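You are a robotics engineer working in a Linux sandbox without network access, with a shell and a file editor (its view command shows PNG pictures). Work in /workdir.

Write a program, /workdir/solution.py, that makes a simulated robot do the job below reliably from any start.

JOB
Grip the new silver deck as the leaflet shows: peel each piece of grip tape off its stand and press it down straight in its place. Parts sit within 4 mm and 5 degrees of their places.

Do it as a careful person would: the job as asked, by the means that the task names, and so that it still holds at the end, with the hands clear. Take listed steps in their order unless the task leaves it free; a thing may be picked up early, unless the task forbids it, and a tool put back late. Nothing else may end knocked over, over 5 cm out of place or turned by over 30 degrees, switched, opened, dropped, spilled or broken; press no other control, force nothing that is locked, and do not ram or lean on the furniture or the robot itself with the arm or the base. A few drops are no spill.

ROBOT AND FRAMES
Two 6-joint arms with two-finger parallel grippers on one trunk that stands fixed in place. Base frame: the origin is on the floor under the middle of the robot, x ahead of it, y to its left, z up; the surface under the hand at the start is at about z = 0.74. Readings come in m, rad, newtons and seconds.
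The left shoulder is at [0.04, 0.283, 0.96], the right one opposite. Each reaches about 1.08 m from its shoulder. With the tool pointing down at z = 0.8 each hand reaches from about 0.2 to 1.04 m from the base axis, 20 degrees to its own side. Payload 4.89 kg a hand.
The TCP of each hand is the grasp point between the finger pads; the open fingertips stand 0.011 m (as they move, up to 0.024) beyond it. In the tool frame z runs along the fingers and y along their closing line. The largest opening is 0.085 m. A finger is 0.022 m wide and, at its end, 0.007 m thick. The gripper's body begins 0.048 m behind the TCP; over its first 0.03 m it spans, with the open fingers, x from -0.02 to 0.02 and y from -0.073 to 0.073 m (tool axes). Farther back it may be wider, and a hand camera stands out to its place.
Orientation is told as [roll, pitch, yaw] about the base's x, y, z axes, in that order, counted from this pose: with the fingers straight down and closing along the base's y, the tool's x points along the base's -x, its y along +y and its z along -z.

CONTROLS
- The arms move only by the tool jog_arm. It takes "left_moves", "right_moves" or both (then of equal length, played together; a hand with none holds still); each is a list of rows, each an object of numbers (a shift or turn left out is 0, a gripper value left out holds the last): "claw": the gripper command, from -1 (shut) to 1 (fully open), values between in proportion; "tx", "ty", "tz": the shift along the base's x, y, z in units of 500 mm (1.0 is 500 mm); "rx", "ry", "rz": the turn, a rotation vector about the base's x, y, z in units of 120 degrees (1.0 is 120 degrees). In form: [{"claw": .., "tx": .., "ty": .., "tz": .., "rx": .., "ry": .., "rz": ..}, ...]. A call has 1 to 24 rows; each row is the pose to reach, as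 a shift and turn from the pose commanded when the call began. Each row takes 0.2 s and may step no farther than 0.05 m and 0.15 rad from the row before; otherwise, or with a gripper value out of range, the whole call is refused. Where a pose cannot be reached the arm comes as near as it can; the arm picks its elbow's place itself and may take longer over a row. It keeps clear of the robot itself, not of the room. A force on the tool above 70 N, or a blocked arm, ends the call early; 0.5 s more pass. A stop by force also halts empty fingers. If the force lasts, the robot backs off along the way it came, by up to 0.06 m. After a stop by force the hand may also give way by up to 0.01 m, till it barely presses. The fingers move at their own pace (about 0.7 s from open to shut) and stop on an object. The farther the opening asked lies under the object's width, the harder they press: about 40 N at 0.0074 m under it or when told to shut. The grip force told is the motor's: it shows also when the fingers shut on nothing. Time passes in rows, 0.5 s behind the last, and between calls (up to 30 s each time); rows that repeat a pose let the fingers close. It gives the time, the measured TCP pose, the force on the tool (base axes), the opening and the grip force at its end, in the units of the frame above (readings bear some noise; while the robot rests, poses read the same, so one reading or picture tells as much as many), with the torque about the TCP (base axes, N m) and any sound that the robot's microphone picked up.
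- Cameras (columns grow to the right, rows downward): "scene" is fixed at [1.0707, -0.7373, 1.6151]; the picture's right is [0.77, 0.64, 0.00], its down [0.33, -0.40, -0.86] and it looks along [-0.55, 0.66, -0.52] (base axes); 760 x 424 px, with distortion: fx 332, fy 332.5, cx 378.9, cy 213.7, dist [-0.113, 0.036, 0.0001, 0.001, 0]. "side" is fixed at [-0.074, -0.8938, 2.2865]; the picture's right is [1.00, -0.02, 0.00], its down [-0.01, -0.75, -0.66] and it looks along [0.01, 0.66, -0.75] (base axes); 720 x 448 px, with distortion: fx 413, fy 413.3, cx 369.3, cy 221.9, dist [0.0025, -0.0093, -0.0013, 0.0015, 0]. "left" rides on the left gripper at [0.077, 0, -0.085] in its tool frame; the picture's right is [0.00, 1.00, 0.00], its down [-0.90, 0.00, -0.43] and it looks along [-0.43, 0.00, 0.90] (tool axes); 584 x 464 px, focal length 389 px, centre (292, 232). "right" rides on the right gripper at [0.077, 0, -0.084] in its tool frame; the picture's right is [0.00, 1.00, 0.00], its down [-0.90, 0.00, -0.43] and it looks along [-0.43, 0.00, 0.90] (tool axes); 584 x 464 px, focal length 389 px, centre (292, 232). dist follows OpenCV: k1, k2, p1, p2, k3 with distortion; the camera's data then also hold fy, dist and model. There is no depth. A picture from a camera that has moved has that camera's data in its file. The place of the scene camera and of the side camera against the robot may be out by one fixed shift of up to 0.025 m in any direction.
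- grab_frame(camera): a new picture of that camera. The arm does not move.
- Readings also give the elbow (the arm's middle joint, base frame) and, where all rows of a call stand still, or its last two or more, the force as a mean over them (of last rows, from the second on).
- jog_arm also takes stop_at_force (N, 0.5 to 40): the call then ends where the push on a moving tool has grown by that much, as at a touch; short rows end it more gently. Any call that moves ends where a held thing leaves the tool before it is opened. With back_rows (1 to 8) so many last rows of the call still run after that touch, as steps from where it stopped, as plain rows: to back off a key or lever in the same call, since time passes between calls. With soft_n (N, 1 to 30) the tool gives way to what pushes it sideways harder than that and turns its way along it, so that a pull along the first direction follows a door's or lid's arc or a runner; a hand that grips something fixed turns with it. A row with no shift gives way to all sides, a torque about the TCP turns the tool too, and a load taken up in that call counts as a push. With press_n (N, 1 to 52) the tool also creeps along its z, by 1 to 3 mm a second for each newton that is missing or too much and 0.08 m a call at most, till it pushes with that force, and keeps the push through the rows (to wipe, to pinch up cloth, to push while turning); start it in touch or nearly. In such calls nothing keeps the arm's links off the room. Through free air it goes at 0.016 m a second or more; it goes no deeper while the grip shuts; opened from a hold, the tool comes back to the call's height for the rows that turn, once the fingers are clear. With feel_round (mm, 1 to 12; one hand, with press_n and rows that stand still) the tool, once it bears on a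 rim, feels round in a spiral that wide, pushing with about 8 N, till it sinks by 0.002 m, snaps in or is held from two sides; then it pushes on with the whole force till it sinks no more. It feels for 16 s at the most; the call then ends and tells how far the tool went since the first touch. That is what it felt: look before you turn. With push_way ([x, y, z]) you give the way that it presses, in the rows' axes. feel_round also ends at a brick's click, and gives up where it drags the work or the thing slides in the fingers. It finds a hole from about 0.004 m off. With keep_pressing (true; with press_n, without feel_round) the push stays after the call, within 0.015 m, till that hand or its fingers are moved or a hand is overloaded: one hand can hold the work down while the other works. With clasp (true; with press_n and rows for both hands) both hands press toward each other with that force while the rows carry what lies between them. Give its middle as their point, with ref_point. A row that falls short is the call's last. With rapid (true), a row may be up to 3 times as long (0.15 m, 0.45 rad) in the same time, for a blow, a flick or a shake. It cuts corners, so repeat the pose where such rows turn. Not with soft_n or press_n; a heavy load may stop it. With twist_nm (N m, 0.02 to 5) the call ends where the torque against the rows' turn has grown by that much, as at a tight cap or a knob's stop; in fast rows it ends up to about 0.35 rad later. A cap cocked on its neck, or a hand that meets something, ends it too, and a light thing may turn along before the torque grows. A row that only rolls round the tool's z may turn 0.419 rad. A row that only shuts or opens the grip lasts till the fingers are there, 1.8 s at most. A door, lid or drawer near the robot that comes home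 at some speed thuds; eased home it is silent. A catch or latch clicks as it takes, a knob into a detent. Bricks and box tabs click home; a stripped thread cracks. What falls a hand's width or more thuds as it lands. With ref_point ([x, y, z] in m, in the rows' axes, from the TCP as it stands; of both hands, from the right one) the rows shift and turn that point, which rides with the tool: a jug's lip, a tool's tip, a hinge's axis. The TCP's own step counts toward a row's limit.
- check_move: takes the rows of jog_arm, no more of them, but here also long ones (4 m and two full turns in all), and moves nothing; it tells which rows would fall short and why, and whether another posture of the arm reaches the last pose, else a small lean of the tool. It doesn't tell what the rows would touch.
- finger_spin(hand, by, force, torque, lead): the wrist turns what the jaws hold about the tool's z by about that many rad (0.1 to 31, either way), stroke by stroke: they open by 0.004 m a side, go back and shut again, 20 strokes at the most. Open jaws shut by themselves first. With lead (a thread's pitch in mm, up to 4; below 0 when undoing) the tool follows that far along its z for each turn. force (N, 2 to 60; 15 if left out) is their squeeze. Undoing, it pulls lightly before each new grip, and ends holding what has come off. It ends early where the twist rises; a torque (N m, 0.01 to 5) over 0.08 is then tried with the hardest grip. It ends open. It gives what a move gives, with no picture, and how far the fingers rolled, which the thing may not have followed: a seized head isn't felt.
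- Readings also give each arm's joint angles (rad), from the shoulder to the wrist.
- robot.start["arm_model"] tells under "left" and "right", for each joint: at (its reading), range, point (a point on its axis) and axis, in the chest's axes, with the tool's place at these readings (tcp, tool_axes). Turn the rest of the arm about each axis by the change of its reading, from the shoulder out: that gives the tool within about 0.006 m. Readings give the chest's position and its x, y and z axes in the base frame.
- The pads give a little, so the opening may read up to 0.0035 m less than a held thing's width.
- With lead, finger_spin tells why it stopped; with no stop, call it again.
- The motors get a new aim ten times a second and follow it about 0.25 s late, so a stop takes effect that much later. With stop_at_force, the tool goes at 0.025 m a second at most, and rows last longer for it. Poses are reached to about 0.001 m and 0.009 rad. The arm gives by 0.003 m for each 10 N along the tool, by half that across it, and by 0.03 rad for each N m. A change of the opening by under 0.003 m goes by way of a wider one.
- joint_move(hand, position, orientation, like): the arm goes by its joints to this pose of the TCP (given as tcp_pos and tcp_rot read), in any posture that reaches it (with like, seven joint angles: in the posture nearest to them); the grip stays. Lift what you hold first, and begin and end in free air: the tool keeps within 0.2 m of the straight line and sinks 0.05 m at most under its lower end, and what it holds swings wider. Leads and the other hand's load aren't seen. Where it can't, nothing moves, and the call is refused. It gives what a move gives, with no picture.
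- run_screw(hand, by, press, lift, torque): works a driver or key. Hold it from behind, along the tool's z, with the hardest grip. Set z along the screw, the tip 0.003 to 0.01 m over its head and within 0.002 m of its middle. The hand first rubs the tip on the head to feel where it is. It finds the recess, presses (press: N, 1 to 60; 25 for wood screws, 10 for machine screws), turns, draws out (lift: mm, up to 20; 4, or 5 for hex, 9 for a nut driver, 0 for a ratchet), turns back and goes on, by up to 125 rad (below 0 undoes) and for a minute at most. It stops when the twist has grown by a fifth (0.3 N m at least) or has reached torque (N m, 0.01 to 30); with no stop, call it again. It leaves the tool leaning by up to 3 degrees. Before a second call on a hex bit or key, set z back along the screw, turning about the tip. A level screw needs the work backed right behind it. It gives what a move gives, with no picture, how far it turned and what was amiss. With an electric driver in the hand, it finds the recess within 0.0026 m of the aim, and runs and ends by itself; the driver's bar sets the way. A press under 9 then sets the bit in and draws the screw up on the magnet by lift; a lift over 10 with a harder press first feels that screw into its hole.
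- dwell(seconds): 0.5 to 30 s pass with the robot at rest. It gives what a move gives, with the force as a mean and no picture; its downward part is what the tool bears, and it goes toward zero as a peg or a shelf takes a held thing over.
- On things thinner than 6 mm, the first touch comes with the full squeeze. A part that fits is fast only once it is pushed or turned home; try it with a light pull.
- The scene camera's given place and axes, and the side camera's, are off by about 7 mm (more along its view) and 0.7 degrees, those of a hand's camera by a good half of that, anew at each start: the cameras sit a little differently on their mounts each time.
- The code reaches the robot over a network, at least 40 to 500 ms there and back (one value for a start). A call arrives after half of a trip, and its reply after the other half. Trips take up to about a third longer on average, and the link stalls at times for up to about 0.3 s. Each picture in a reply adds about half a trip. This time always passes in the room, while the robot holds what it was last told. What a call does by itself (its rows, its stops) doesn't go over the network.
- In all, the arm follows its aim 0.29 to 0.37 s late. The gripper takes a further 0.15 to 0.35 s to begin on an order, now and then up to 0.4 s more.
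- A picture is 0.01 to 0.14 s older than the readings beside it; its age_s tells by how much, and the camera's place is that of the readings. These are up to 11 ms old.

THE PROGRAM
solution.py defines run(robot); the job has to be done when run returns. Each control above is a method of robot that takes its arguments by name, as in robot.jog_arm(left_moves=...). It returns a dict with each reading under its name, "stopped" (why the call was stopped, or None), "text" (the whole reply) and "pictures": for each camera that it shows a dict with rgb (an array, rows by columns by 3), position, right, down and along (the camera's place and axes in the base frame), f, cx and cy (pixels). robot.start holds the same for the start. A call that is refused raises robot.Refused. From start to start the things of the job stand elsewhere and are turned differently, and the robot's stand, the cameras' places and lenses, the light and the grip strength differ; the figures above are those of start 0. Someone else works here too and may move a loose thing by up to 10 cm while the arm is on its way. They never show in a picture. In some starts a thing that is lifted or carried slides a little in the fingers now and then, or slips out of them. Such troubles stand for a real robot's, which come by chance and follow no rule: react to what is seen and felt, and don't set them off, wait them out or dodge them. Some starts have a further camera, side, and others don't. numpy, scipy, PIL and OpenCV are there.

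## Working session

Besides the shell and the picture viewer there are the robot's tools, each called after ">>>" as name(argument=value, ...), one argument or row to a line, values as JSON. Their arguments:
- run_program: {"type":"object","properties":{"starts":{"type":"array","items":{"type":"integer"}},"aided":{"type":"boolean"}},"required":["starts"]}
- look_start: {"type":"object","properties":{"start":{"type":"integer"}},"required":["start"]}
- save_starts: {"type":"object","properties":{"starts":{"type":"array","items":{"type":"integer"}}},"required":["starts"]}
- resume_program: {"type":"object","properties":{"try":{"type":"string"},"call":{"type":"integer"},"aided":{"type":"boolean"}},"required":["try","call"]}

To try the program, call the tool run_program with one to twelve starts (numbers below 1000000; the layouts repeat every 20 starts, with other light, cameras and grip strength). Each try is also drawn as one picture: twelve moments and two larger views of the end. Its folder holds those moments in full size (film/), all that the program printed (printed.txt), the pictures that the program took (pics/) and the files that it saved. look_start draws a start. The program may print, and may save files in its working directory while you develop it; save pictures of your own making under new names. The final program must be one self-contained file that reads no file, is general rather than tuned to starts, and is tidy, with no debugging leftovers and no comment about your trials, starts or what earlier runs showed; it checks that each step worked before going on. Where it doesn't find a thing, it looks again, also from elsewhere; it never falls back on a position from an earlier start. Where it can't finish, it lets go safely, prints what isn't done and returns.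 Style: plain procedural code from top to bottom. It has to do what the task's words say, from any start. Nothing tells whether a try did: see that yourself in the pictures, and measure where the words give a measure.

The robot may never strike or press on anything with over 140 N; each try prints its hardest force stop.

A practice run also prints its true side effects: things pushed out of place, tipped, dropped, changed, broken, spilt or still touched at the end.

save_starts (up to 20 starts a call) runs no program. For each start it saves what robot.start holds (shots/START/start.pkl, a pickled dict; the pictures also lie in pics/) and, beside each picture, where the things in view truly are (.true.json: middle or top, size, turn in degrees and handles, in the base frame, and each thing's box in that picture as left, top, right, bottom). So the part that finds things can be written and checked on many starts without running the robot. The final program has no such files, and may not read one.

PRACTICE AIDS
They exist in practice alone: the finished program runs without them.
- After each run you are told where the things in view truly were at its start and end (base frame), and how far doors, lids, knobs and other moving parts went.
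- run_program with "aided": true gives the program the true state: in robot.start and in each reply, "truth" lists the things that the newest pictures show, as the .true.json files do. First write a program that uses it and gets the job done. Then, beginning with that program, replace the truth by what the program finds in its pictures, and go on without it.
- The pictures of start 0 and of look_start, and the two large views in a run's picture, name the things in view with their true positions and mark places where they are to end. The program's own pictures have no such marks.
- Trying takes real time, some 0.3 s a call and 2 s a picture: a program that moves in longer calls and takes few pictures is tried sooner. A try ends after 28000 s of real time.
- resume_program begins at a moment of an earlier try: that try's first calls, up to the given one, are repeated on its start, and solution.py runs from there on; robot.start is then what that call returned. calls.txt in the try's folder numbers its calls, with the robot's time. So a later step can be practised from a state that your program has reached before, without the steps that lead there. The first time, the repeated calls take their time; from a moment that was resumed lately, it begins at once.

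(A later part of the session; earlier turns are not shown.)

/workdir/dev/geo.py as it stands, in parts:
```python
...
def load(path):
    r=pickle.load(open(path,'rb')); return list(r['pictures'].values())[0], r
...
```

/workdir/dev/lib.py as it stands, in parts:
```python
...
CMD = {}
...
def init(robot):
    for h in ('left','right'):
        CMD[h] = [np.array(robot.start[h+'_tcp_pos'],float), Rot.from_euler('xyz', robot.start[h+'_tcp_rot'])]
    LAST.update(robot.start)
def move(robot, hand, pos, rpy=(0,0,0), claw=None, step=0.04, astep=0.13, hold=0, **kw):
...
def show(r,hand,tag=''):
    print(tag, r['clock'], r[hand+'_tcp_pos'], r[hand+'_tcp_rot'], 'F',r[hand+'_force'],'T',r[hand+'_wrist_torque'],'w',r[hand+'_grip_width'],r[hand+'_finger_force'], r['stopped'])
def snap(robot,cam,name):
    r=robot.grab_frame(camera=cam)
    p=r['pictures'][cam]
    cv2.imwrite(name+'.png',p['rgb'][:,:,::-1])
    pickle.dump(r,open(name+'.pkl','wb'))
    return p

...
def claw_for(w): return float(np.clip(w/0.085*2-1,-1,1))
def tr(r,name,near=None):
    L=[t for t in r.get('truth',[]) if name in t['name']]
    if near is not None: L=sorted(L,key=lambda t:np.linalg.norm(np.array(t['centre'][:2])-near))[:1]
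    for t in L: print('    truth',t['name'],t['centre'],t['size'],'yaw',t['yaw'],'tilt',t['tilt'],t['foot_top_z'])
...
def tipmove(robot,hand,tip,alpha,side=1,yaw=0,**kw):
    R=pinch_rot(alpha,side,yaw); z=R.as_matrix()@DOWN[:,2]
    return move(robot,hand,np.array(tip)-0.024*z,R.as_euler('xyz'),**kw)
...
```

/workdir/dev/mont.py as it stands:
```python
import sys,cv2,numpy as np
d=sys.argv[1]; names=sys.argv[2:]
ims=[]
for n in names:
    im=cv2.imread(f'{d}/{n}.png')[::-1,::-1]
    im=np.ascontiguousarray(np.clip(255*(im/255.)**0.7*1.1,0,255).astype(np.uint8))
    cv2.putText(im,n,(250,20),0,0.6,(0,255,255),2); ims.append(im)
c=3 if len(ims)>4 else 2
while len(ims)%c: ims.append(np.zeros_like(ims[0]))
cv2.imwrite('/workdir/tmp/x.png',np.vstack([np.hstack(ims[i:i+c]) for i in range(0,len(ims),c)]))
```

View /workdir/tmp/x.png

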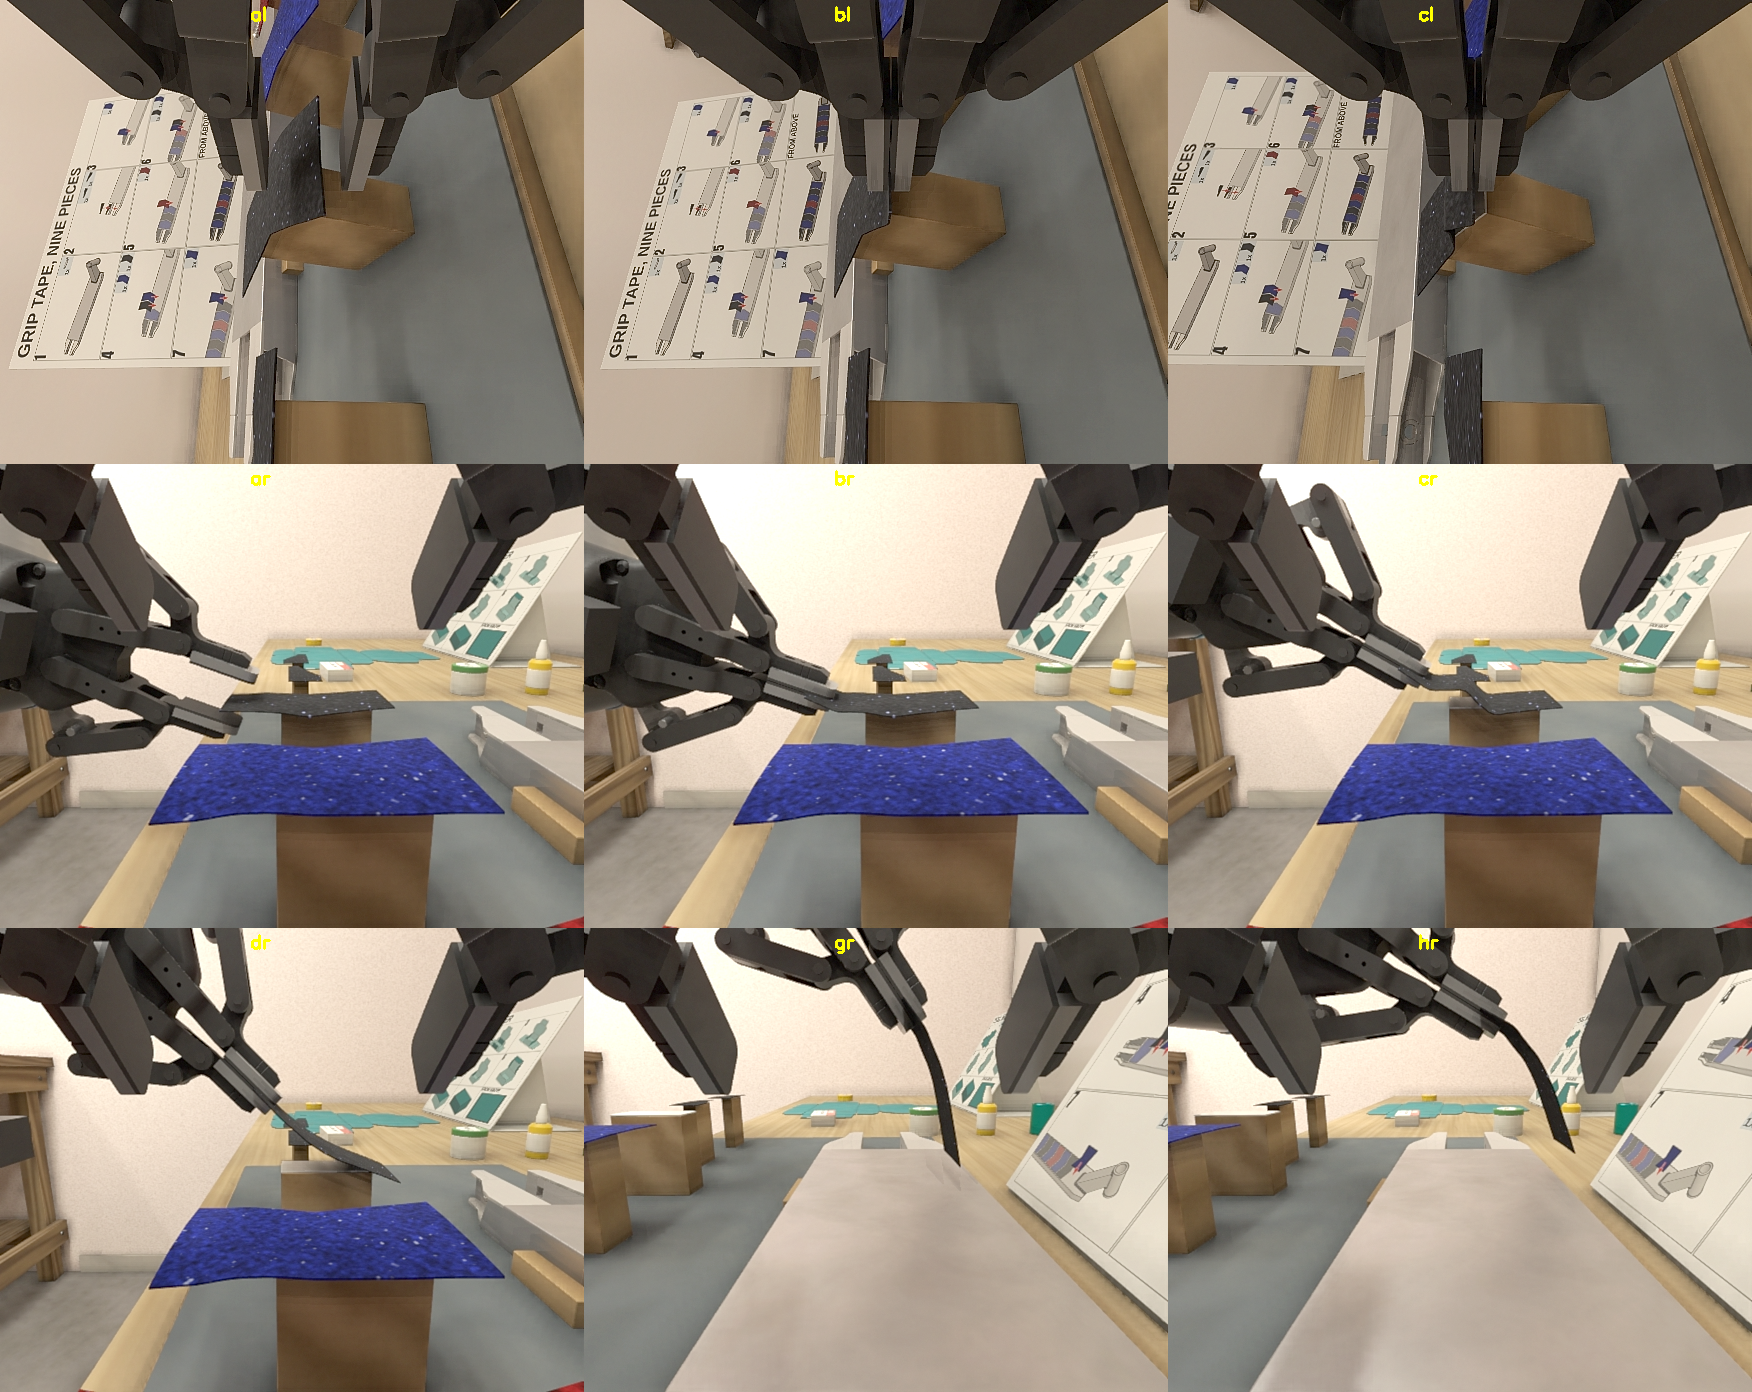

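```bash
cd /workdir; cat > dev/elastica.py <<'EOF'
import numpy as np
from scipy.optimize import minimize
def shape(L,alpha,Lg,h=None,n=16,th0=None):
    ds=L/n; a=np.radians(alpha)
    def pts(th): return np.cumsum(ds*np.cos(th)), -np.cumsum(ds*np.sin(th))
    def E(th):
        k=np.diff(np.r_[a,th]); w=np.r_[2,np.ones(n-1)]
        x,z=pts(th); zm=z+0.5*ds*np.sin(th)
        return (0.5*Lg**3*(w*k*k).sum()/ds+ds*zm.sum())/1000
    cons=[] if h is None else [dict(type='ineq',fun=lambda th:pts(th)[1]+h)]
    r=minimize(E,np.full(n,a*0.5) if th0 is None else th0,constraints=cons,method='SLSQP',options=dict(maxiter=500,ftol=1e-10))
    return r.x,*pts(r.x)
if __name__=='__main__':
    for Lg in [36,40,44,48]:
        print(Lg,[(al,round(np.degrees(shape(80,al,Lg)[0][6]),1),np.round([v[-1] for v in shape(80,al,Lg)[1:]],1).tolist()) for al in (30,55)], 'droop33',shape(33,0,Lg)[2][-1])
    Lg=38
    for al in (15,30,45,55):
        th,x,z=shape(82,al,Lg); print('alpha',al,'free',x[-1].round(1),z[-1].round(1),np.degrees(th[-1]).round())
        out=[]
        for h in [75,70,65,60,50,40,30,20,15,10,7,5]:
            th,x,z=shape(82,al,Lg,h); out.append((h,round(x[-1],1),int(np.degrees(th[-1]))))
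        print('   ',[(a,float(b),c) for a,b,c in out])
EOF
python3 dev/elastica.py; cat runs/008_start0/calls.txt | tr '\n' ';'
```

```text
36 [(30, np.float64(65.9), [34.9, -70.2]), (55, np.float64(76.2), [20.8, -76.7])] droop33 -3.1662173141921333
40 [(30, np.float64(60.7), [40.8, -67.4]), (55, np.float64(73.3), [24.4, -75.7])] droop33 -2.316163345709804
44 [(30, np.float64(56.0), [45.9, -64.4]), (55, np.float64(70.6), [27.7, -74.7])] droop33 -1.7431049129123646
48 [(30, np.float64(52.0), [50.2, -61.4]), (55, np.float64(68.3), [30.5, -73.7])] droop33 -1.3438400392791676
alpha 15 free 45.9 -65.2 66.0
    [(75, 45.9, 66), (70, 45.9, 66), (65, 46.2, 65), (60, 53.7, 55), (50, 64.3, 39), (40, 71.3, 25), (30, 76.0, 13), (20, 78.9, 2), (15, 79.9, 0), (10, 80.9, 0), (7, 81.3, 0), (5, 81.6, 0)]
alpha 30 free 37.5 -71.3 71.0
    [(75, 37.5, 71), (70, 40.2, 68), (65, 49.0, 56), (60, 55.5, 47), (50, 64.8, 31), (40, 71.0, 18), (30, 75.1, 6), (20, 77.9, 0), (15, 79.2, 0), (10, 80.3, 0), (7, 80.9, 0), (5, 81.2, 0)]
alpha 45 free 28.6 -76.0 76.0
    [(75, 31.4, 72), (70, 42.3, 59), (65, 49.8, 48), (60, 55.6, 40), (50, 63.9, 24), (40, 69.5, 11), (30, 73.1, 0), (20, 76.7, 0), (15, 78.2, 0), (10, 79.6, 0), (7, 80.3, 0), (5, 80.8, 0)]
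alpha 55 free 22.4 -78.4 79.0
    [(75, 32.8, 67), (70, 42.5, 54), (65, 49.5, 44), (60, 54.8, 35), (50, 62.7, 20), (40, 67.9, 7), (30, 71.8, 0), (20, 75.7, 0), (15, 77.4, 0), (10, 79.0, 0), (7, 80.0, 0), (5, 80.6, 0)]
1 4.1 s jog_arm;2 8.2 s jog_arm;3 9.9 s jog_arm;4 12.1 s jog_arm;5 12.5 s grab_frame;6 13.2 s grab_frame;7 16.5 s jog_arm;8 17.0 s grab_frame;9 17.7 s grab_frame;10 20.8 s jog_arm;11 21.2 s grab_frame;12 22.0 s grab_frame;13 25.7 s jog_arm;14 26.1 s grab_frame;15 26.9 s grab_frame;16 31.0 s jog_arm;17 31.4 s grab_frame;18 32.1 s grab_frame;19 36.6 s jog_arm;20 37.1 s grab_frame;21 37.7 s grab_frame;22 39.5 s jog_arm;23 41.5 s jog_arm;24 45.0 s jog_arm;25 48.5 s jog_arm;26 49.0 s grab_frame;27 49.7 s grab_frame;28 52.2 s jog_arm;29 52.7 s grab_frame;30 53.4 s grab_frame;
```

```bash
cd /workdir; cat dev/lib.py > solution.py; cat >> solution.py <<'EOF'
def run(robot):
    init(robot)
    N='black grip tape chevron'
    def both(tag,r,l=False):
        show(r,'left',tag); tr(r,N,[0.75,0.11]); snap(robot,'right',tag+'r')
        if l: snap(robot,'left',tag+'l')
    y=0.1105; X=0.798; Z=0.7805
    def go(h,s,al,**kw): return tipmove(robot,'left',[X-s/1000,y,Z+h/1000],al,step=0.003,hold=1,**kw)
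    go(90,28,45); r=go(76,28,45); both('a',r,True)
    go(72,35,45); go(68,42,45); r=go(60,53,45); both('b',r)
    go(50,62,47); r=go(40,67,50); both('c',r)
    go(30,70.5,52); r=go(20,74,55); both('d',r)
    r=go(12,76.5,55); both('e',r,True)
    r=tipmove(robot,'left',[X-0.0765,y,Z+0.014],55,hold=6,claw=claw_for(0.01)); both('f',r,True)
    r=go(16,86,55); both('g',r)
    r=go(16,100,55); both('h',r)
    r=go(50,100,55); both('i',r,True)
EOF
```

```text
(no output)
```

>>> resume_program(
  try="008_start0",
  call=24,
  aided=true,
)

```text
start 0: the program ran to its end; ended at 86 s after 27 calls; force stops 0; side effects: none; picture: runs/009_start0/film.png
truly, at the start (base frame, m): black grip tape strip middle [0.572, 0.367, 0.812], turned -90.0 degrees; black grip tape strip middle [0.57, 0.272, 0.812], turned -90.0 degrees; blue grip tape heel piece middle [0.571, -0.112, 0.811], turned -90.0 degrees; black grip tape chevron middle [0.571, 0.173, 0.811], turned -90.0 degrees; blue grip tape chevron middle [0.571, -0.297, 0.811], turned -90.0 degrees; red grip tape chevron middle [0.571, -0.015, 0.811], turned -90.0 degrees; blue grip tape chevron middle [0.571, -0.391, 0.811], turned -90.0 degrees; black grip tape chevron middle [0.571, -0.203, 0.811], turned -90.0 degrees; blue grip tape toe piece middle [0.571, 0.079, 0.811], turned -90.0 degrees; grease pot middle [0.826, -0.555, 0.762], turned -100.0 degrees; threadlock dropper middle [0.926, -0.56, 0.779], turned 90.0 degrees; grip tape kit board middle [0.666, -0.02, 0.776], turned -90.0 degrees
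truly, at the end (base frame, m): black grip tape strip middle [0.572, 0.367, 0.812], turned -90.0 degrees; black grip tape strip middle [0.57, 0.272, 0.812], turned -90.0 degrees; blue grip tape heel piece middle [0.571, -0.112, 0.811], turned -90.0 degrees; black grip tape chevron middle [0.751, 0.107, 0.781], turned -90.0 degrees; blue grip tape chevron middle [0.571, -0.297, 0.811], turned -90.0 degrees; red grip tape chevron middle [0.571, -0.015, 0.811], turned -90.0 degrees; blue grip tape chevron middle [0.571, -0.391, 0.811], turned -90.0 degrees; black grip tape chevron middle [0.571, -0.203, 0.811], turned -90.0 degrees; blue grip tape toe piece middle [0.571, 0.079, 0.811], turned -90.0 degrees; new silver scooter deck middle [0.751, -0.041, 0.856], turned -90.0 degrees; grip tape kit board middle [0.666, -0.02, 0.776], turned -90.0 degrees; grip tape leaflet middle [0.952, -0.006, 0.873], turned -90.0 degrees; paste pot middle [0.826, 0.515, 0.761], turned -100.0 degrees
a 50.3 [0.7535, 0.1114, 0.8735] [0.784, 0.005, -1.569] F [-0.1, 0.4, 0.2] T [0.02, -0.01, -0.02] w 0.001 32.9 None
    truth black grip tape chevron [0.779, 0.108, 0.824] [0.06, 0.094, 0.001] yaw -90.0 tilt 69 [0.775, 0.874]
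b 57.8 [0.7286, 0.1109, 0.8572] [0.784, 0.005, -1.569] F [0.4, -1.0, 0.4] T [-0.04, 0.01, 0.01] w 0.001 33.3 None
    truth black grip tape chevron [0.766, 0.108, 0.815] [0.06, 0.094, 0.001] yaw -90.0 tilt 52 [0.774, 0.857]
c 62.9 [0.7156, 0.1107, 0.8389] [0.698, 0.007, -1.571] F [-0.5, 0.0, -0.8] T [0.03, 0.02, 0.02] w 0.001 32.9 None
    truth black grip tape chevron [0.761, 0.108, 0.808] [0.06, 0.094, 0.001] yaw -90.0 tilt 35 [0.778, 0.839]
d 67.9 [0.7099, 0.1102, 0.8204] [0.611, 0.007, -1.573] F [-0.5, 0.1, -0.1] T [0.0, -0.01, -0.01] w 0.001 33.1 None
    truth black grip tape chevron [0.758, 0.107, 0.8] [0.06, 0.094, 0.001] yaw -90.0 tilt 15 [0.78, 0.821]
e 70.5 [0.7078, 0.1104, 0.8119] [0.611, 0.005, -1.574] F [-0.5, -2.6, 0.6] T [-0.02, 0.01, -0.04] w 0.001 33.0 None
    truth black grip tape chevron [0.757, 0.107, 0.795] [0.06, 0.094, 0.001] yaw -90.0 tilt 3 [0.778, 0.812]
f 74.2 [0.7079, 0.1111, 0.8137] [0.611, 0.005, -1.574] F [0.4, -0.3, 0.1] T [0.01, 0.04, -0.01] w 0.01 0.0 None
    truth black grip tape chevron [0.754, 0.107, 0.795] [0.06, 0.094, 0.001] yaw -90.0 tilt 11 [0.78, 0.81]
g 77.6 [0.6983, 0.1109, 0.8162] [0.611, 0.005, -1.574] F [0.0, 0.5, 0.2] T [0.0, 0.02, 0.01] w 0.01 0.1 None
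    truth black grip tape chevron [0.752, 0.107, 0.791] [0.06, 0.094, 0.001] yaw -90.0 tilt 8 [0.78, 0.801]
h 80.6 [0.6841, 0.1109, 0.8167] [0.611, 0.005, -1.574] F [-0.4, -0.2, -0.2] T [-0.02, 0.01, 0.01] w 0.01 0.1 None
    truth black grip tape chevron [0.751, 0.107, 0.781] [0.06, 0.094, 0.001] yaw -90.0 tilt 1 [0.78, 0.782]
i 84.8 [0.684, 0.1109, 0.85] [0.611, 0.005, -1.574] F [0.5, 0.6, 0.2] T [-0.02, 0.01, 0.01] w 0.01 0.2 None
    truth black grip tape chevron [0.751, 0.107, 0.781] [0.06, 0.094, 0.001] yaw -90.0 tilt 1 [0.78, 0.782]
```

```bash
cd /workdir; python3 dev/mont.py runs/009_start0 br dr er fr gr hr al el il
```

```text
(no output)
```

View /workdir/tmp/x.png

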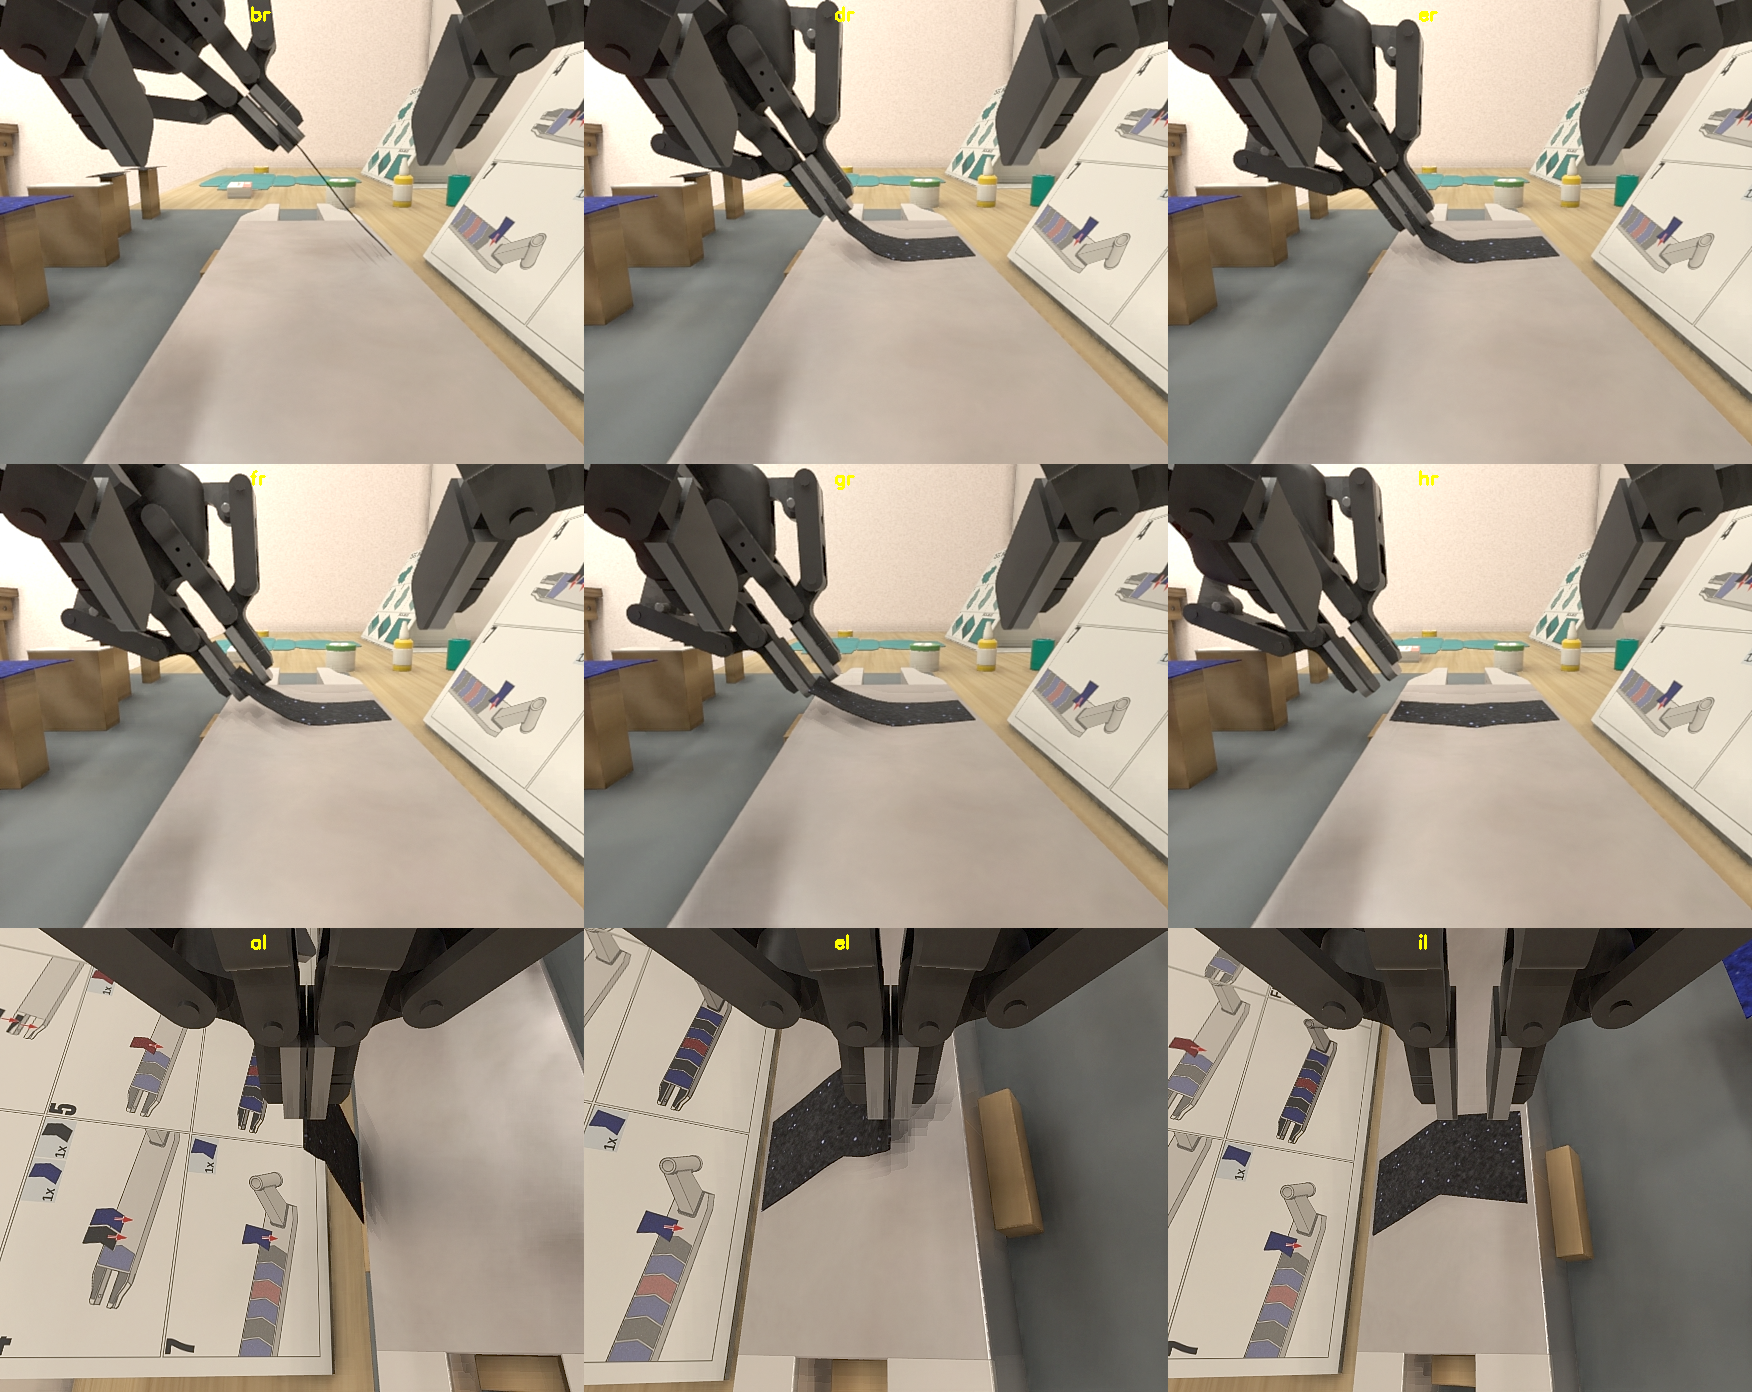

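```bash
cd /workdir; cat runs/009_start0/calls.txt | tail -3; cat dev/lib.py > solution.py; cat >> solution.py <<'EOF'
def run(robot):
    init(robot)
    N='black grip tape chevron'
    def rep(tag,r):
        show(r,'left',tag); tr(r,N,[0.75,0.11])
        for l in r['text'].split('\n'):
            if not l.startswith(('left_','right_','chest','clock','left joints')) or 'left_mean' in l: print('      ',l)
    move(robot,'left',[0.70,0.11,0.90],(0,0,0),claw=-1)
    def nudge(x):
        move(robot,'left',[x,0.155,0.82],hold=1)
        r=move(robot,'left',[x,0.155,0.80],stop_at_force=2,step=0.002); z=r['left_tcp_pos'][2]; rep('touch',r)
        for y in (0.145,0.14,0.137,0.134):
            r=move(robot,'left',[x,y,z],step=0.001,hold=3); rep(f'nudge {y}',r)
        move(robot,'left',[x,0.145,z+0.001]); move(robot,'left',[x,0.145,0.82])
    nudge(0.751)
    for x in (0.751,0.775,0.79,0.727,0.712):
        y=0.095+abs(x-0.751)*0.3
        move(robot,'left',[x,y,0.81],hold=1)
        r=robot.jog_arm(left_moves=[dict(tz=-0.005/0.5)]*12,press_n=15); rep('press',r)
        CMD['left'][0]=np.array(r['left_tcp_pos'])
        r=move(robot,'left',[x,y,0.815],hold=1); rep('up',r)
    nudge(0.751)
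    snap(robot,'left','end')
EOF
```

```text
49 84.8 s jog_arm
50 85.3 s grab_frame
51 86.0 s grab_frame
```

>>> resume_program(
  try="009_start0",
  call=51,
  aided=true,
)

```text
start 0: the program ran to its end; ended at 160 s after 33 calls; force stops 0; side effects: none; picture: runs/010_start0/film.png
truly, at the start (base frame, m): black grip tape strip middle [0.572, 0.367, 0.812], turned -90.0 degrees; black grip tape strip middle [0.57, 0.272, 0.812], turned -90.0 degrees; blue grip tape heel piece middle [0.571, -0.112, 0.811], turned -90.0 degrees; black grip tape chevron middle [0.571, 0.173, 0.811], turned -90.0 degrees; blue grip tape chevron middle [0.571, -0.297, 0.811], turned -90.0 degrees; red grip tape chevron middle [0.571, -0.015, 0.811], turned -90.0 degrees; blue grip tape chevron middle [0.571, -0.391, 0.811], turned -90.0 degrees; black grip tape chevron middle [0.571, -0.203, 0.811], turned -90.0 degrees; blue grip tape toe piece middle [0.571, 0.079, 0.811], turned -90.0 degrees; grease pot middle [0.826, -0.555, 0.762], turned -100.0 degrees; threadlock dropper middle [0.926, -0.56, 0.779], turned 90.0 degrees; grip tape kit board middle [0.666, -0.02, 0.776], turned -90.0 degrees
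truly, at the end (base frame, m): black grip tape strip middle [0.572, 0.367, 0.812], turned -90.0 degrees; black grip tape strip middle [0.57, 0.272, 0.812], turned -90.0 degrees; blue grip tape heel piece middle [0.571, -0.112, 0.811], turned -90.0 degrees; black grip tape chevron middle [0.75, 0.108, 0.78], turned -90.0 degrees; blue grip tape chevron middle [0.571, -0.298, 0.811], turned -90.0 degrees; blue grip tape chevron middle [0.571, -0.392, 0.811], turned -90.0 degrees; black grip tape chevron middle [0.571, -0.204, 0.811], turned -90.0 degrees; blue grip tape toe piece middle [0.571, 0.079, 0.811], turned -90.0 degrees; new silver scooter deck middle [0.751, -0.041, 0.856], turned -90.0 degrees; grip tape kit board middle [0.666, -0.02, 0.776], turned -90.0 degrees; grip tape leaflet middle [0.952, -0.006, 0.873], turned -90.0 degrees; paste pot middle [0.826, 0.515, 0.761], turned -100.0 degrees; lube dropper middle [0.926, 0.51, 0.779], turned 90.0 degrees
T [0.01, 0.02, -0.02] w 0.0 32.1 None
    truth black grip tape chevron [0.75, 0.108, 0.78] [0.06, 0.094, 0.001] yaw -90.0 tilt 0 [0.78, 0.781]
press 139.3 [0.7123, 0.1062, 0.8046] [-0.003, -0.007, -0.002] F [0.1, -0.2, 16.1] T [0.01, -0.01, 0.03] w 0.0 29.7 None
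    truth black grip tape chevron [0.75, 0.108, 0.78] [0.06, 0.094, 0.001] yaw -90.0 tilt 0 [0.78, 0.781]
       left_mean force: [0.2, 0.83, 15.51]
SHORT [0.712  0.1067 0.815 ] [0.7102, 0.1077, 0.8069] []
up 140.8 [0.7102, 0.1077, 0.8069] [-0.004, 0.002, -0.002] F [0.3, 1.0, 0.7] T [-0.05, -0.02, -0.03] w 0.0 32.1 None
    truth black grip tape chevron [0.75, 0.108, 0.78] [0.06, 0.094, 0.001] yaw -90.0 tilt 0 [0.78, 0.781]
stopped stopped in row 10 (left hand): the force on the tool changed by as much as was asked; the commanded pose now lies on the row's line, as far along as the tool got
touch 145.5 [0.7516, 0.1542, 0.8039] [-0.002, 0.0, -0.002] F [0.6, 1.0, 1.0] T [0.01, 0.0, -0.01] w 0.0 32.3 stopped in row 10 (left hand): the force on the tool changed by as much as was asked; the commanded pose now lies on the row's line, as far along as the tool got
    truth black grip tape chevron [0.75, 0.108, 0.78] [0.06, 0.094, 0.001] yaw -90.0 tilt 0 [0.78, 0.781]
       stopped in row 10 (left hand): the force on the tool changed by as much as was asked; the commanded pose now lies on the row's line, as far along as the tool got
nudge 0.145 149.1 [0.7509, 0.1457, 0.804] [-0.004, 0.002, -0.002] F [-0.5, 0.3, -0.9] T [0.0, -0.01, -0.01] w 0.0 31.7 None
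    truth black grip tape chevron [0.75, 0.108, 0.78] [0.06, 0.094, 0.001] yaw -90.0 tilt 0 [0.78, 0.781]
       left_mean force: [0.1, 0.06, -0.1]
nudge 0.14 151.8 [0.7506, 0.1401, 0.804] [-0.004, 0.002, -0.002] F [0.1, 0.5, -0.2] T [0.04, -0.04, 0.0] w 0.0 32.3 None
    truth black grip tape chevron [0.75, 0.108, 0.78] [0.06, 0.094, 0.001] yaw -90.0 tilt 0 [0.78, 0.781]
       left_mean force: [0.3, 0.13, 0.03]
nudge 0.137 154.3 [0.7506, 0.1368, 0.804] [-0.004, 0.002, -0.002] F [-0.7, 0.3, -0.5] T [-0.01, -0.03, 0.02] w 0.0 32.7 None
    truth black grip tape chevron [0.75, 0.108, 0.78] [0.06, 0.094, 0.001] yaw -90.0 tilt 0 [0.78, 0.781]
       left_mean force: [0.05, -0.1, 0.31]
nudge 0.134 156.9 [0.7508, 0.1343, 0.8041] [-0.004, 0.002, -0.002] F [-0.9, 0.2, -0.2] T [0.02, -0.01, -0.01] w 0.0 32.5 None
    truth black grip tape chevron [0.75, 0.108, 0.78] [0.06, 0.094, 0.001] yaw -90.0 tilt 0 [0.78, 0.781]
       left_mean force: [-0.28, -0.17, 0.01]
```

```bash
cd /workdir; grep -v 'stopped' runs/010_start0/printed.txt | sed 's/\[0.06, 0.094, 0.001\]//; s/grip tape//; s/T \[[^]]*\]//' | cut -c1-130 | head -36
```

```text
    truth black  chevron [0.75, 0.108, 0.781]  yaw -90.0 tilt 1 [0.78, 0.782]
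nudge 0.145 97.2 [0.7515, 0.1443, 0.8039] [-0.003, 0.002, -0.002] F [0.5, -0.2, 0.7]  w 0.0 32.5 None
    truth black  chevron [0.75, 0.108, 0.781]  yaw -90.0 tilt 1 [0.78, 0.782]
       left_mean force: [0.09, -0.11, 0.08]
nudge 0.14 99.9 [0.7507, 0.1394, 0.8037] [-0.003, 0.002, -0.002] F [0.2, 0.3, 0.6]  w 0.0 32.7 None
    truth black  chevron [0.75, 0.108, 0.781]  yaw -90.0 tilt 1 [0.78, 0.782]
       left_mean force: [-0.1, 0.07, 0.09]
nudge 0.137 102.4 [0.7515, 0.1372, 0.804] [-0.003, 0.002, -0.002] F [1.0, -0.5, 0.3]  w 0.0 32.3 None
    truth black  chevron [0.75, 0.108, 0.781]  yaw -90.0 tilt 1 [0.78, 0.782]
       left_mean force: [-0.13, -0.22, -0.01]
nudge 0.134 104.9 [0.7512, 0.1343, 0.8041] [-0.003, 0.002, -0.002] F [-0.9, -0.8, -0.9]  w 0.0 32.1 None
    truth black  chevron [0.75, 0.108, 0.781]  yaw -90.0 tilt 1 [0.78, 0.782]
       left_mean force: [0.0, 0.17, -0.03]
press 112.9 [0.7512, 0.095, 0.8047] [-0.002, 0.0, -0.002] F [-3.8, 1.4, 14.7]  w 0.0 32.2 None
    truth black  chevron [0.75, 0.108, 0.78]  yaw -90.0 tilt 0 [0.78, 0.781]
       left_mean force: [-3.76, 1.47, 15.6]
up 114.4 [0.7511, 0.0952, 0.8074] [-0.003, 0.002, -0.002] F [0.1, 0.3, 0.9]  w 0.0 32.2 None
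    truth black  chevron [0.75, 0.108, 0.78]  yaw -90.0 tilt 0 [0.78, 0.781]
press 119.4 [0.7744, 0.1018, 0.8046] [-0.003, 0.0, -0.002] F [-5.5, -0.2, 14.4]  w 0.0 30.2 None
    truth black  chevron [0.75, 0.108, 0.78]  yaw -90.0 tilt 0 [0.78, 0.781]
       left_mean force: [-5.25, 0.34, 15.22]
up 120.9 [0.7751, 0.1023, 0.8076] [-0.003, 0.002, -0.002] F [-0.8, -0.2, -0.5]  w 0.0 32.2 None
    truth black  chevron [0.75, 0.108, 0.78]  yaw -90.0 tilt 0 [0.78, 0.781]
press 125.9 [0.7897, 0.1058, 0.8046] [-0.003, 0.002, -0.002] F [-7.2, 0.8, 14.2]  w 0.0 30.0 None
    truth black  chevron [0.75, 0.108, 0.78]  yaw -90.0 tilt 0 [0.78, 0.781]
       left_mean force: [-6.5, 0.58, 15.41]
up 127.5 [0.79, 0.1072, 0.8074] [-0.003, 0.0, -0.002] F [0.0, 0.7, 0.6]  w 0.0 32.6 None
    truth black  chevron [0.75, 0.108, 0.78]  yaw -90.0 tilt 0 [0.78, 0.781]
press 132.8 [0.7282, 0.1029, 0.8046] [-0.002, -0.002, -0.002] F [-1.2, 2.6, 16.2]  w 0.0 30.0 None
    truth black  chevron [0.75, 0.108, 0.78]  yaw -90.0 tilt 0 [0.78, 0.781]
       left_mean force: [-1.53, 2.06, 15.64]
up 134.3 [0.7259, 0.1022, 0.8077] [-0.003, 0.002, -0.001] F [0.2, -0.9, 1.9]  w 0.0 32.1 None
    truth black  chevron [0.75, 0.108, 0.78]  yaw -90.0 tilt 0 [0.78, 0.781]
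press 139.3 [0.7123, 0.1062, 0.8046] [-0.003, -0.007, -0.002] F [0.1, -0.2, 16.1]  w 0.0 29.7 None
    truth black  chevron [0.75, 0.108, 0.78]  yaw -90.0 tilt 0 [0.78, 0.781]
       left_mean force: [0.2, 0.83, 15.51]
```

```bash
cd /workdir; cat > dev/kin.py <<'EOF'
import numpy as np, pickle
from scipy.spatial.transform import Rotation as Rot
from scipy.spatial.transform import Slerp
M=pickle.load(open('/workdir/shots/0/start.pkl','rb'))['arm_model']
IDX=[0,1,3,4,5,6]
def fk(hand,q):
    m=M[hand]; R=np.eye(3); t=np.array([0,0,0.96]); ax=[];pt=[]
    for k,i in enumerate(IDX):
        a=np.array(m['axis'][i]);a=a/np.linalg.norm(a); p=np.array(m['point'][i])
        ax.append(R@a); pt.append(R@p+t)
        Ri=Rot.from_rotvec(a*(q[k]-m['at'][i])).as_matrix()
        t=t+R@(p-Ri@p); R=R@Ri
    return R@np.array(m['tcp'])+t, R@np.array(m['tool_axes']).T, np.array(ax), np.array(pt)
def q0(hand): return np.array([M[hand]['at'][i] for i in IDX])
def ik(hand,p,R,q):
    q=q.copy()
    for _ in range(40):
        pp,RR,ax,pt=fk(hand,q)
        e=np.r_[p-pp,0.3*Rot.from_matrix(R@RR.T).as_rotvec()]
        if np.linalg.norm(e)<1e-5: break
        J=np.vstack([np.cross(ax,pp-pt).T,0.3*ax.T])
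        d=np.linalg.solve(J.T@J+1e-5*np.eye(6),J.T@e); q+=d*min(1,0.2/np.abs(d).max()); q[2]=max(q[2],0.035)
    return q,np.linalg.norm(e)
def follow(hand,q,p,R,n=12):
    p0,R0,_,_=fk(hand,q); rv=Rot.from_matrix(R@R0.T).as_rotvec()
    for i in range(1,n+1): q,e=ik(hand,p0+(p-p0)*i/n,Rot.from_rotvec(rv*i/n).as_matrix()@R0,q)
    return q,e
def pinch(heading,slope,skew,side):
    h=np.array([np.cos(heading),np.sin(heading),0]);g=np.radians(slope);b=np.radians(skew)
    u=h*np.cos(g)-np.array([0,0,np.sin(g)]); n=h*np.sin(g)+np.array([0,0,np.cos(g)])
    z=u*np.cos(b)+np.cross(n,u)*np.sin(b); y=side*n
    return np.stack([np.cross(y,z),y,z],1)
EOF
python3 - <<'EOF'
import sys; sys.path.insert(0,'/workdir/dev')
from kin import *
np.set_printoptions(precision=2,suppress=True,linewidth=150)
def T(hand,tip,R,via=None):
    q=q0(hand)
    if via is not None: q,e=follow(hand,q,fk(hand,q)[0],via)
    q,e=follow(hand,q,np.array(tip)-0.024*R[:,2],R); return f'{q} e={e*1000:.1f}'
for dx,dy in [(0,-.1),(0.1,.1),(0.2,0),(0.15,.1),(0.15,-.1)]:
    print('==',dx,dy)
    for side in (1,-1):
        R=pinch(-np.pi/2,30,25,side); R2=pinch(-np.pi/2,55,25,side)
        for via in ([None] if R[0,0]<0 else [pinch(0,70,0,1),pinch(0,70,0,-1)]):
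            print(' strip side',side,'camx',R[0,0].round(2),T('left',[0.58+dx,0.394+dy,0.815],R,via),T('left',[0.786+dx,0.26+dy,0.795],R2,via))
    for side in (1,-1):
        print(' L heel',side,T('left',[0.538+dx,-0.112+dy,0.815],pinch(0,25,0,side)),' toe place',T('left',[0.72+dx,-0.147+dy,0.795],pinch(0,55,0,side)))
        print(' R toe ',side,T('right',[0.538+dx,0.079+dy,0.815],pinch(0,25,0,side)),' blue place',T('right',[0.77+dx,0.055+dy,0.86],pinch(0,45,0,side)))
EOF
```

```text
== 0 -0.1
 strip side 1 camx 0.91 [-0.53  0.53  2.41  2.87  0.47 -3.46] e=0.0 [-0.02  0.77  1.75  3.03  1.01 -2.87] e=0.0
 strip side 1 camx 0.91 [-0.53  0.53  2.41  2.87  0.47  2.83] e=0.0 [-0.02  0.77  1.75  3.03  1.01  3.41] e=0.0
 strip side -1 camx -0.91 [-0.53  0.53  2.41  2.87  0.47 -0.32] e=0.0 [-0.02  0.77  1.75  3.03  1.01  0.27] e=0.0
 L heel 1 [ 1.01  1.05  1.48  3.37  2.45 -0.98] e=0.0  toe place [ 0.76  1.14  0.89  2.49  1.98 -0.91] e=0.0
 R toe  1 [0.74 0.88 2.1  3.99 2.23 1.94] e=0.0  blue place [0.41 0.75 1.65 3.14 1.86 1.87] e=0.0
 L heel -1 [1.01 1.05 1.48 3.37 2.45 2.17] e=0.0  toe place [0.76 1.14 0.89 2.49 1.98 2.23] e=0.0
 R toe  -1 [ 0.74  0.88  2.1   3.99  2.23 -1.2 ] e=0.0  blue place [ 0.41  0.75  1.65  3.14  1.86 -1.27] e=0.0
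== 0.1 0.1
 strip side 1 camx 0.91 [-0.74  0.64  1.9   2.09  0.53 -3.89] e=0.0 [-0.3   0.88  1.46  2.66  0.9  -3.18] e=0.0
 strip side 1 camx 0.91 [-0.74  0.64  1.9   2.09  0.53  2.39] e=0.0 [-0.3   0.88  1.46  2.66  0.9   3.1 ] e=0.0
 strip side -1 camx -0.91 [-0.74  0.64  1.9   2.09  0.53 -0.75] e=0.0 [-0.3   0.88  1.46  2.66  0.9  -0.04] e=0.0
 L heel 1 [ 0.66  0.94  1.84  3.82  2.16 -1.25] e=0.0  toe place [ 0.48  0.99  1.22  2.77  1.84 -1.17] e=0.0
 R toe  1 [0.86 1.09 1.4  3.43 2.33 2.03] e=0.0  blue place [0.59 1.18 0.75 2.63 1.97 2.01] e=0.0
 L heel -1 [0.66 0.94 1.84 3.82 2.16 1.89] e=0.0  toe place [0.48 0.99 1.22 2.77 1.84 1.97] e=0.0
 R toe  -1 [ 0.86  1.09  1.4   3.43  2.33 -1.11] e=0.0  blue place [ 0.59  1.18  0.75  2.63  1.97 -1.13] e=0.0
== 0.2 0
 strip side 1 camx 0.91 [-0.51  0.78  1.76  2.52  0.47 -3.41] e=0.0 [-0.14  1.09  1.03  2.56  0.96 -3.  ] e=0.0
 strip side 1 camx 0.91 [-0.51  0.78  1.76  2.52  0.47  2.88] e=0.0 [-0.14  1.09  1.03  2.56  0.96  3.28] e=0.0
 strip side -1 camx -0.91 [-0.51  0.78  1.76  2.52  0.47 -0.26] e=0.0 [-0.14  1.09  1.03  2.56  0.96  0.14] e=0.0
 L heel 1 [ 0.69  1.11  1.36  3.5   2.18 -1.24] e=0.0  toe place [ 0.53  1.45  0.24  2.24  1.86 -1.13] e=0.0
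 R toe  1 [0.65 1.08 1.45 3.57 2.15 1.88] e=0.0  blue place [0.43 1.25 0.6  2.6  1.87 1.88] e=0.0
 L heel -1 [0.69 1.11 1.36 3.5  2.18 1.9 ] e=0.0  toe place [0.53 1.45 0.24 2.24 1.86 2.02] e=0.0
 R toe  -1 [ 0.65  1.08  1.45  3.57  2.15 -1.26] e=0.0  blue place [ 0.43  1.25  0.6   2.6   1.87 -1.26] e=0.0
== 0.15 0.1
 strip side 1 camx 0.91 [-0.69  0.71  1.77  2.13  0.51 -3.79] e=0.0 [-0.28  0.97  1.26  2.57  0.91 -3.16] e=0.0
 strip side 1 camx 0.91 [-0.69  0.71  1.77  2.13  0.51  2.5 ] e=0.0 [-0.28  0.97  1.26  2.57  0.91  3.12] e=0.0
 strip side -1 camx -0.91 [-0.69  0.71  1.77  2.13  0.51 -0.64] e=0.0 [-0.28  0.97  1.26  2.57  0.91 -0.02] e=0.0
 L heel 1 [ 0.61  0.98  1.74  3.77  2.11 -1.29] e=0.0  toe place [ 0.45  1.08  1.03  2.67  1.82 -1.19] e=0.0
 R toe  1 [0.81 1.14 1.28 3.4  2.29 1.99] e=0.0  blue place [0.56 1.34 0.43 2.47 1.95 1.98] e=0.0
 L heel -1 [0.61 0.98 1.74 3.77 2.11 1.86] e=0.0  toe place [0.45 1.08 1.03 2.67 1.82 1.95] e=0.0
 R toe  -1 [ 0.81  1.14  1.28  3.4   2.29 -1.15] e=0.0  blue place [ 0.56  1.34  0.43  2.47  1.95 -1.16] e=0.0
== 0.15 -0.1
 strip side 1 camx 0.91 [-0.39  0.75  1.97  2.92  0.48 -3.15] e=0.0 [-0.02  1.02  1.2   2.73  1.02 -2.87] e=0.0
 strip side 1 camx 0.91 [-0.39  0.75  1.97  2.92  0.48  3.13] e=0.0 [-0.02  1.02  1.2   2.73  1.02  3.41] e=0.0
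 strip side -1 camx -0.91 [-0.39  0.75  1.97  2.92  0.48 -0.01] e=0.0 [-0.02  1.02  1.2   2.73  1.02  0.27] e=0.0
 L heel 1 [ 0.84  1.18  1.17  3.31  2.31 -1.13] e=0.0  toe place [ 0.65  1.73  0.04  1.87  1.92 -1.02] e=171.1
 R toe  1 [0.56 0.96 1.81 3.83 2.07 1.83] e=0.0  blue place [0.33 0.99 1.15 2.9  1.8  1.81] e=0.0
 L heel -1 [0.84 1.18 1.17 3.31 2.31 2.01] e=0.0  toe place [0.65 1.59 0.24 2.02 1.92 2.13] e=278.5
 R toe  -1 [ 0.56  0.96  1.81  3.83  2.07 -1.31] e=0.0  blue place [ 0.33  0.99  1.15  2.9   1.8  -1.33] e=0.0
```

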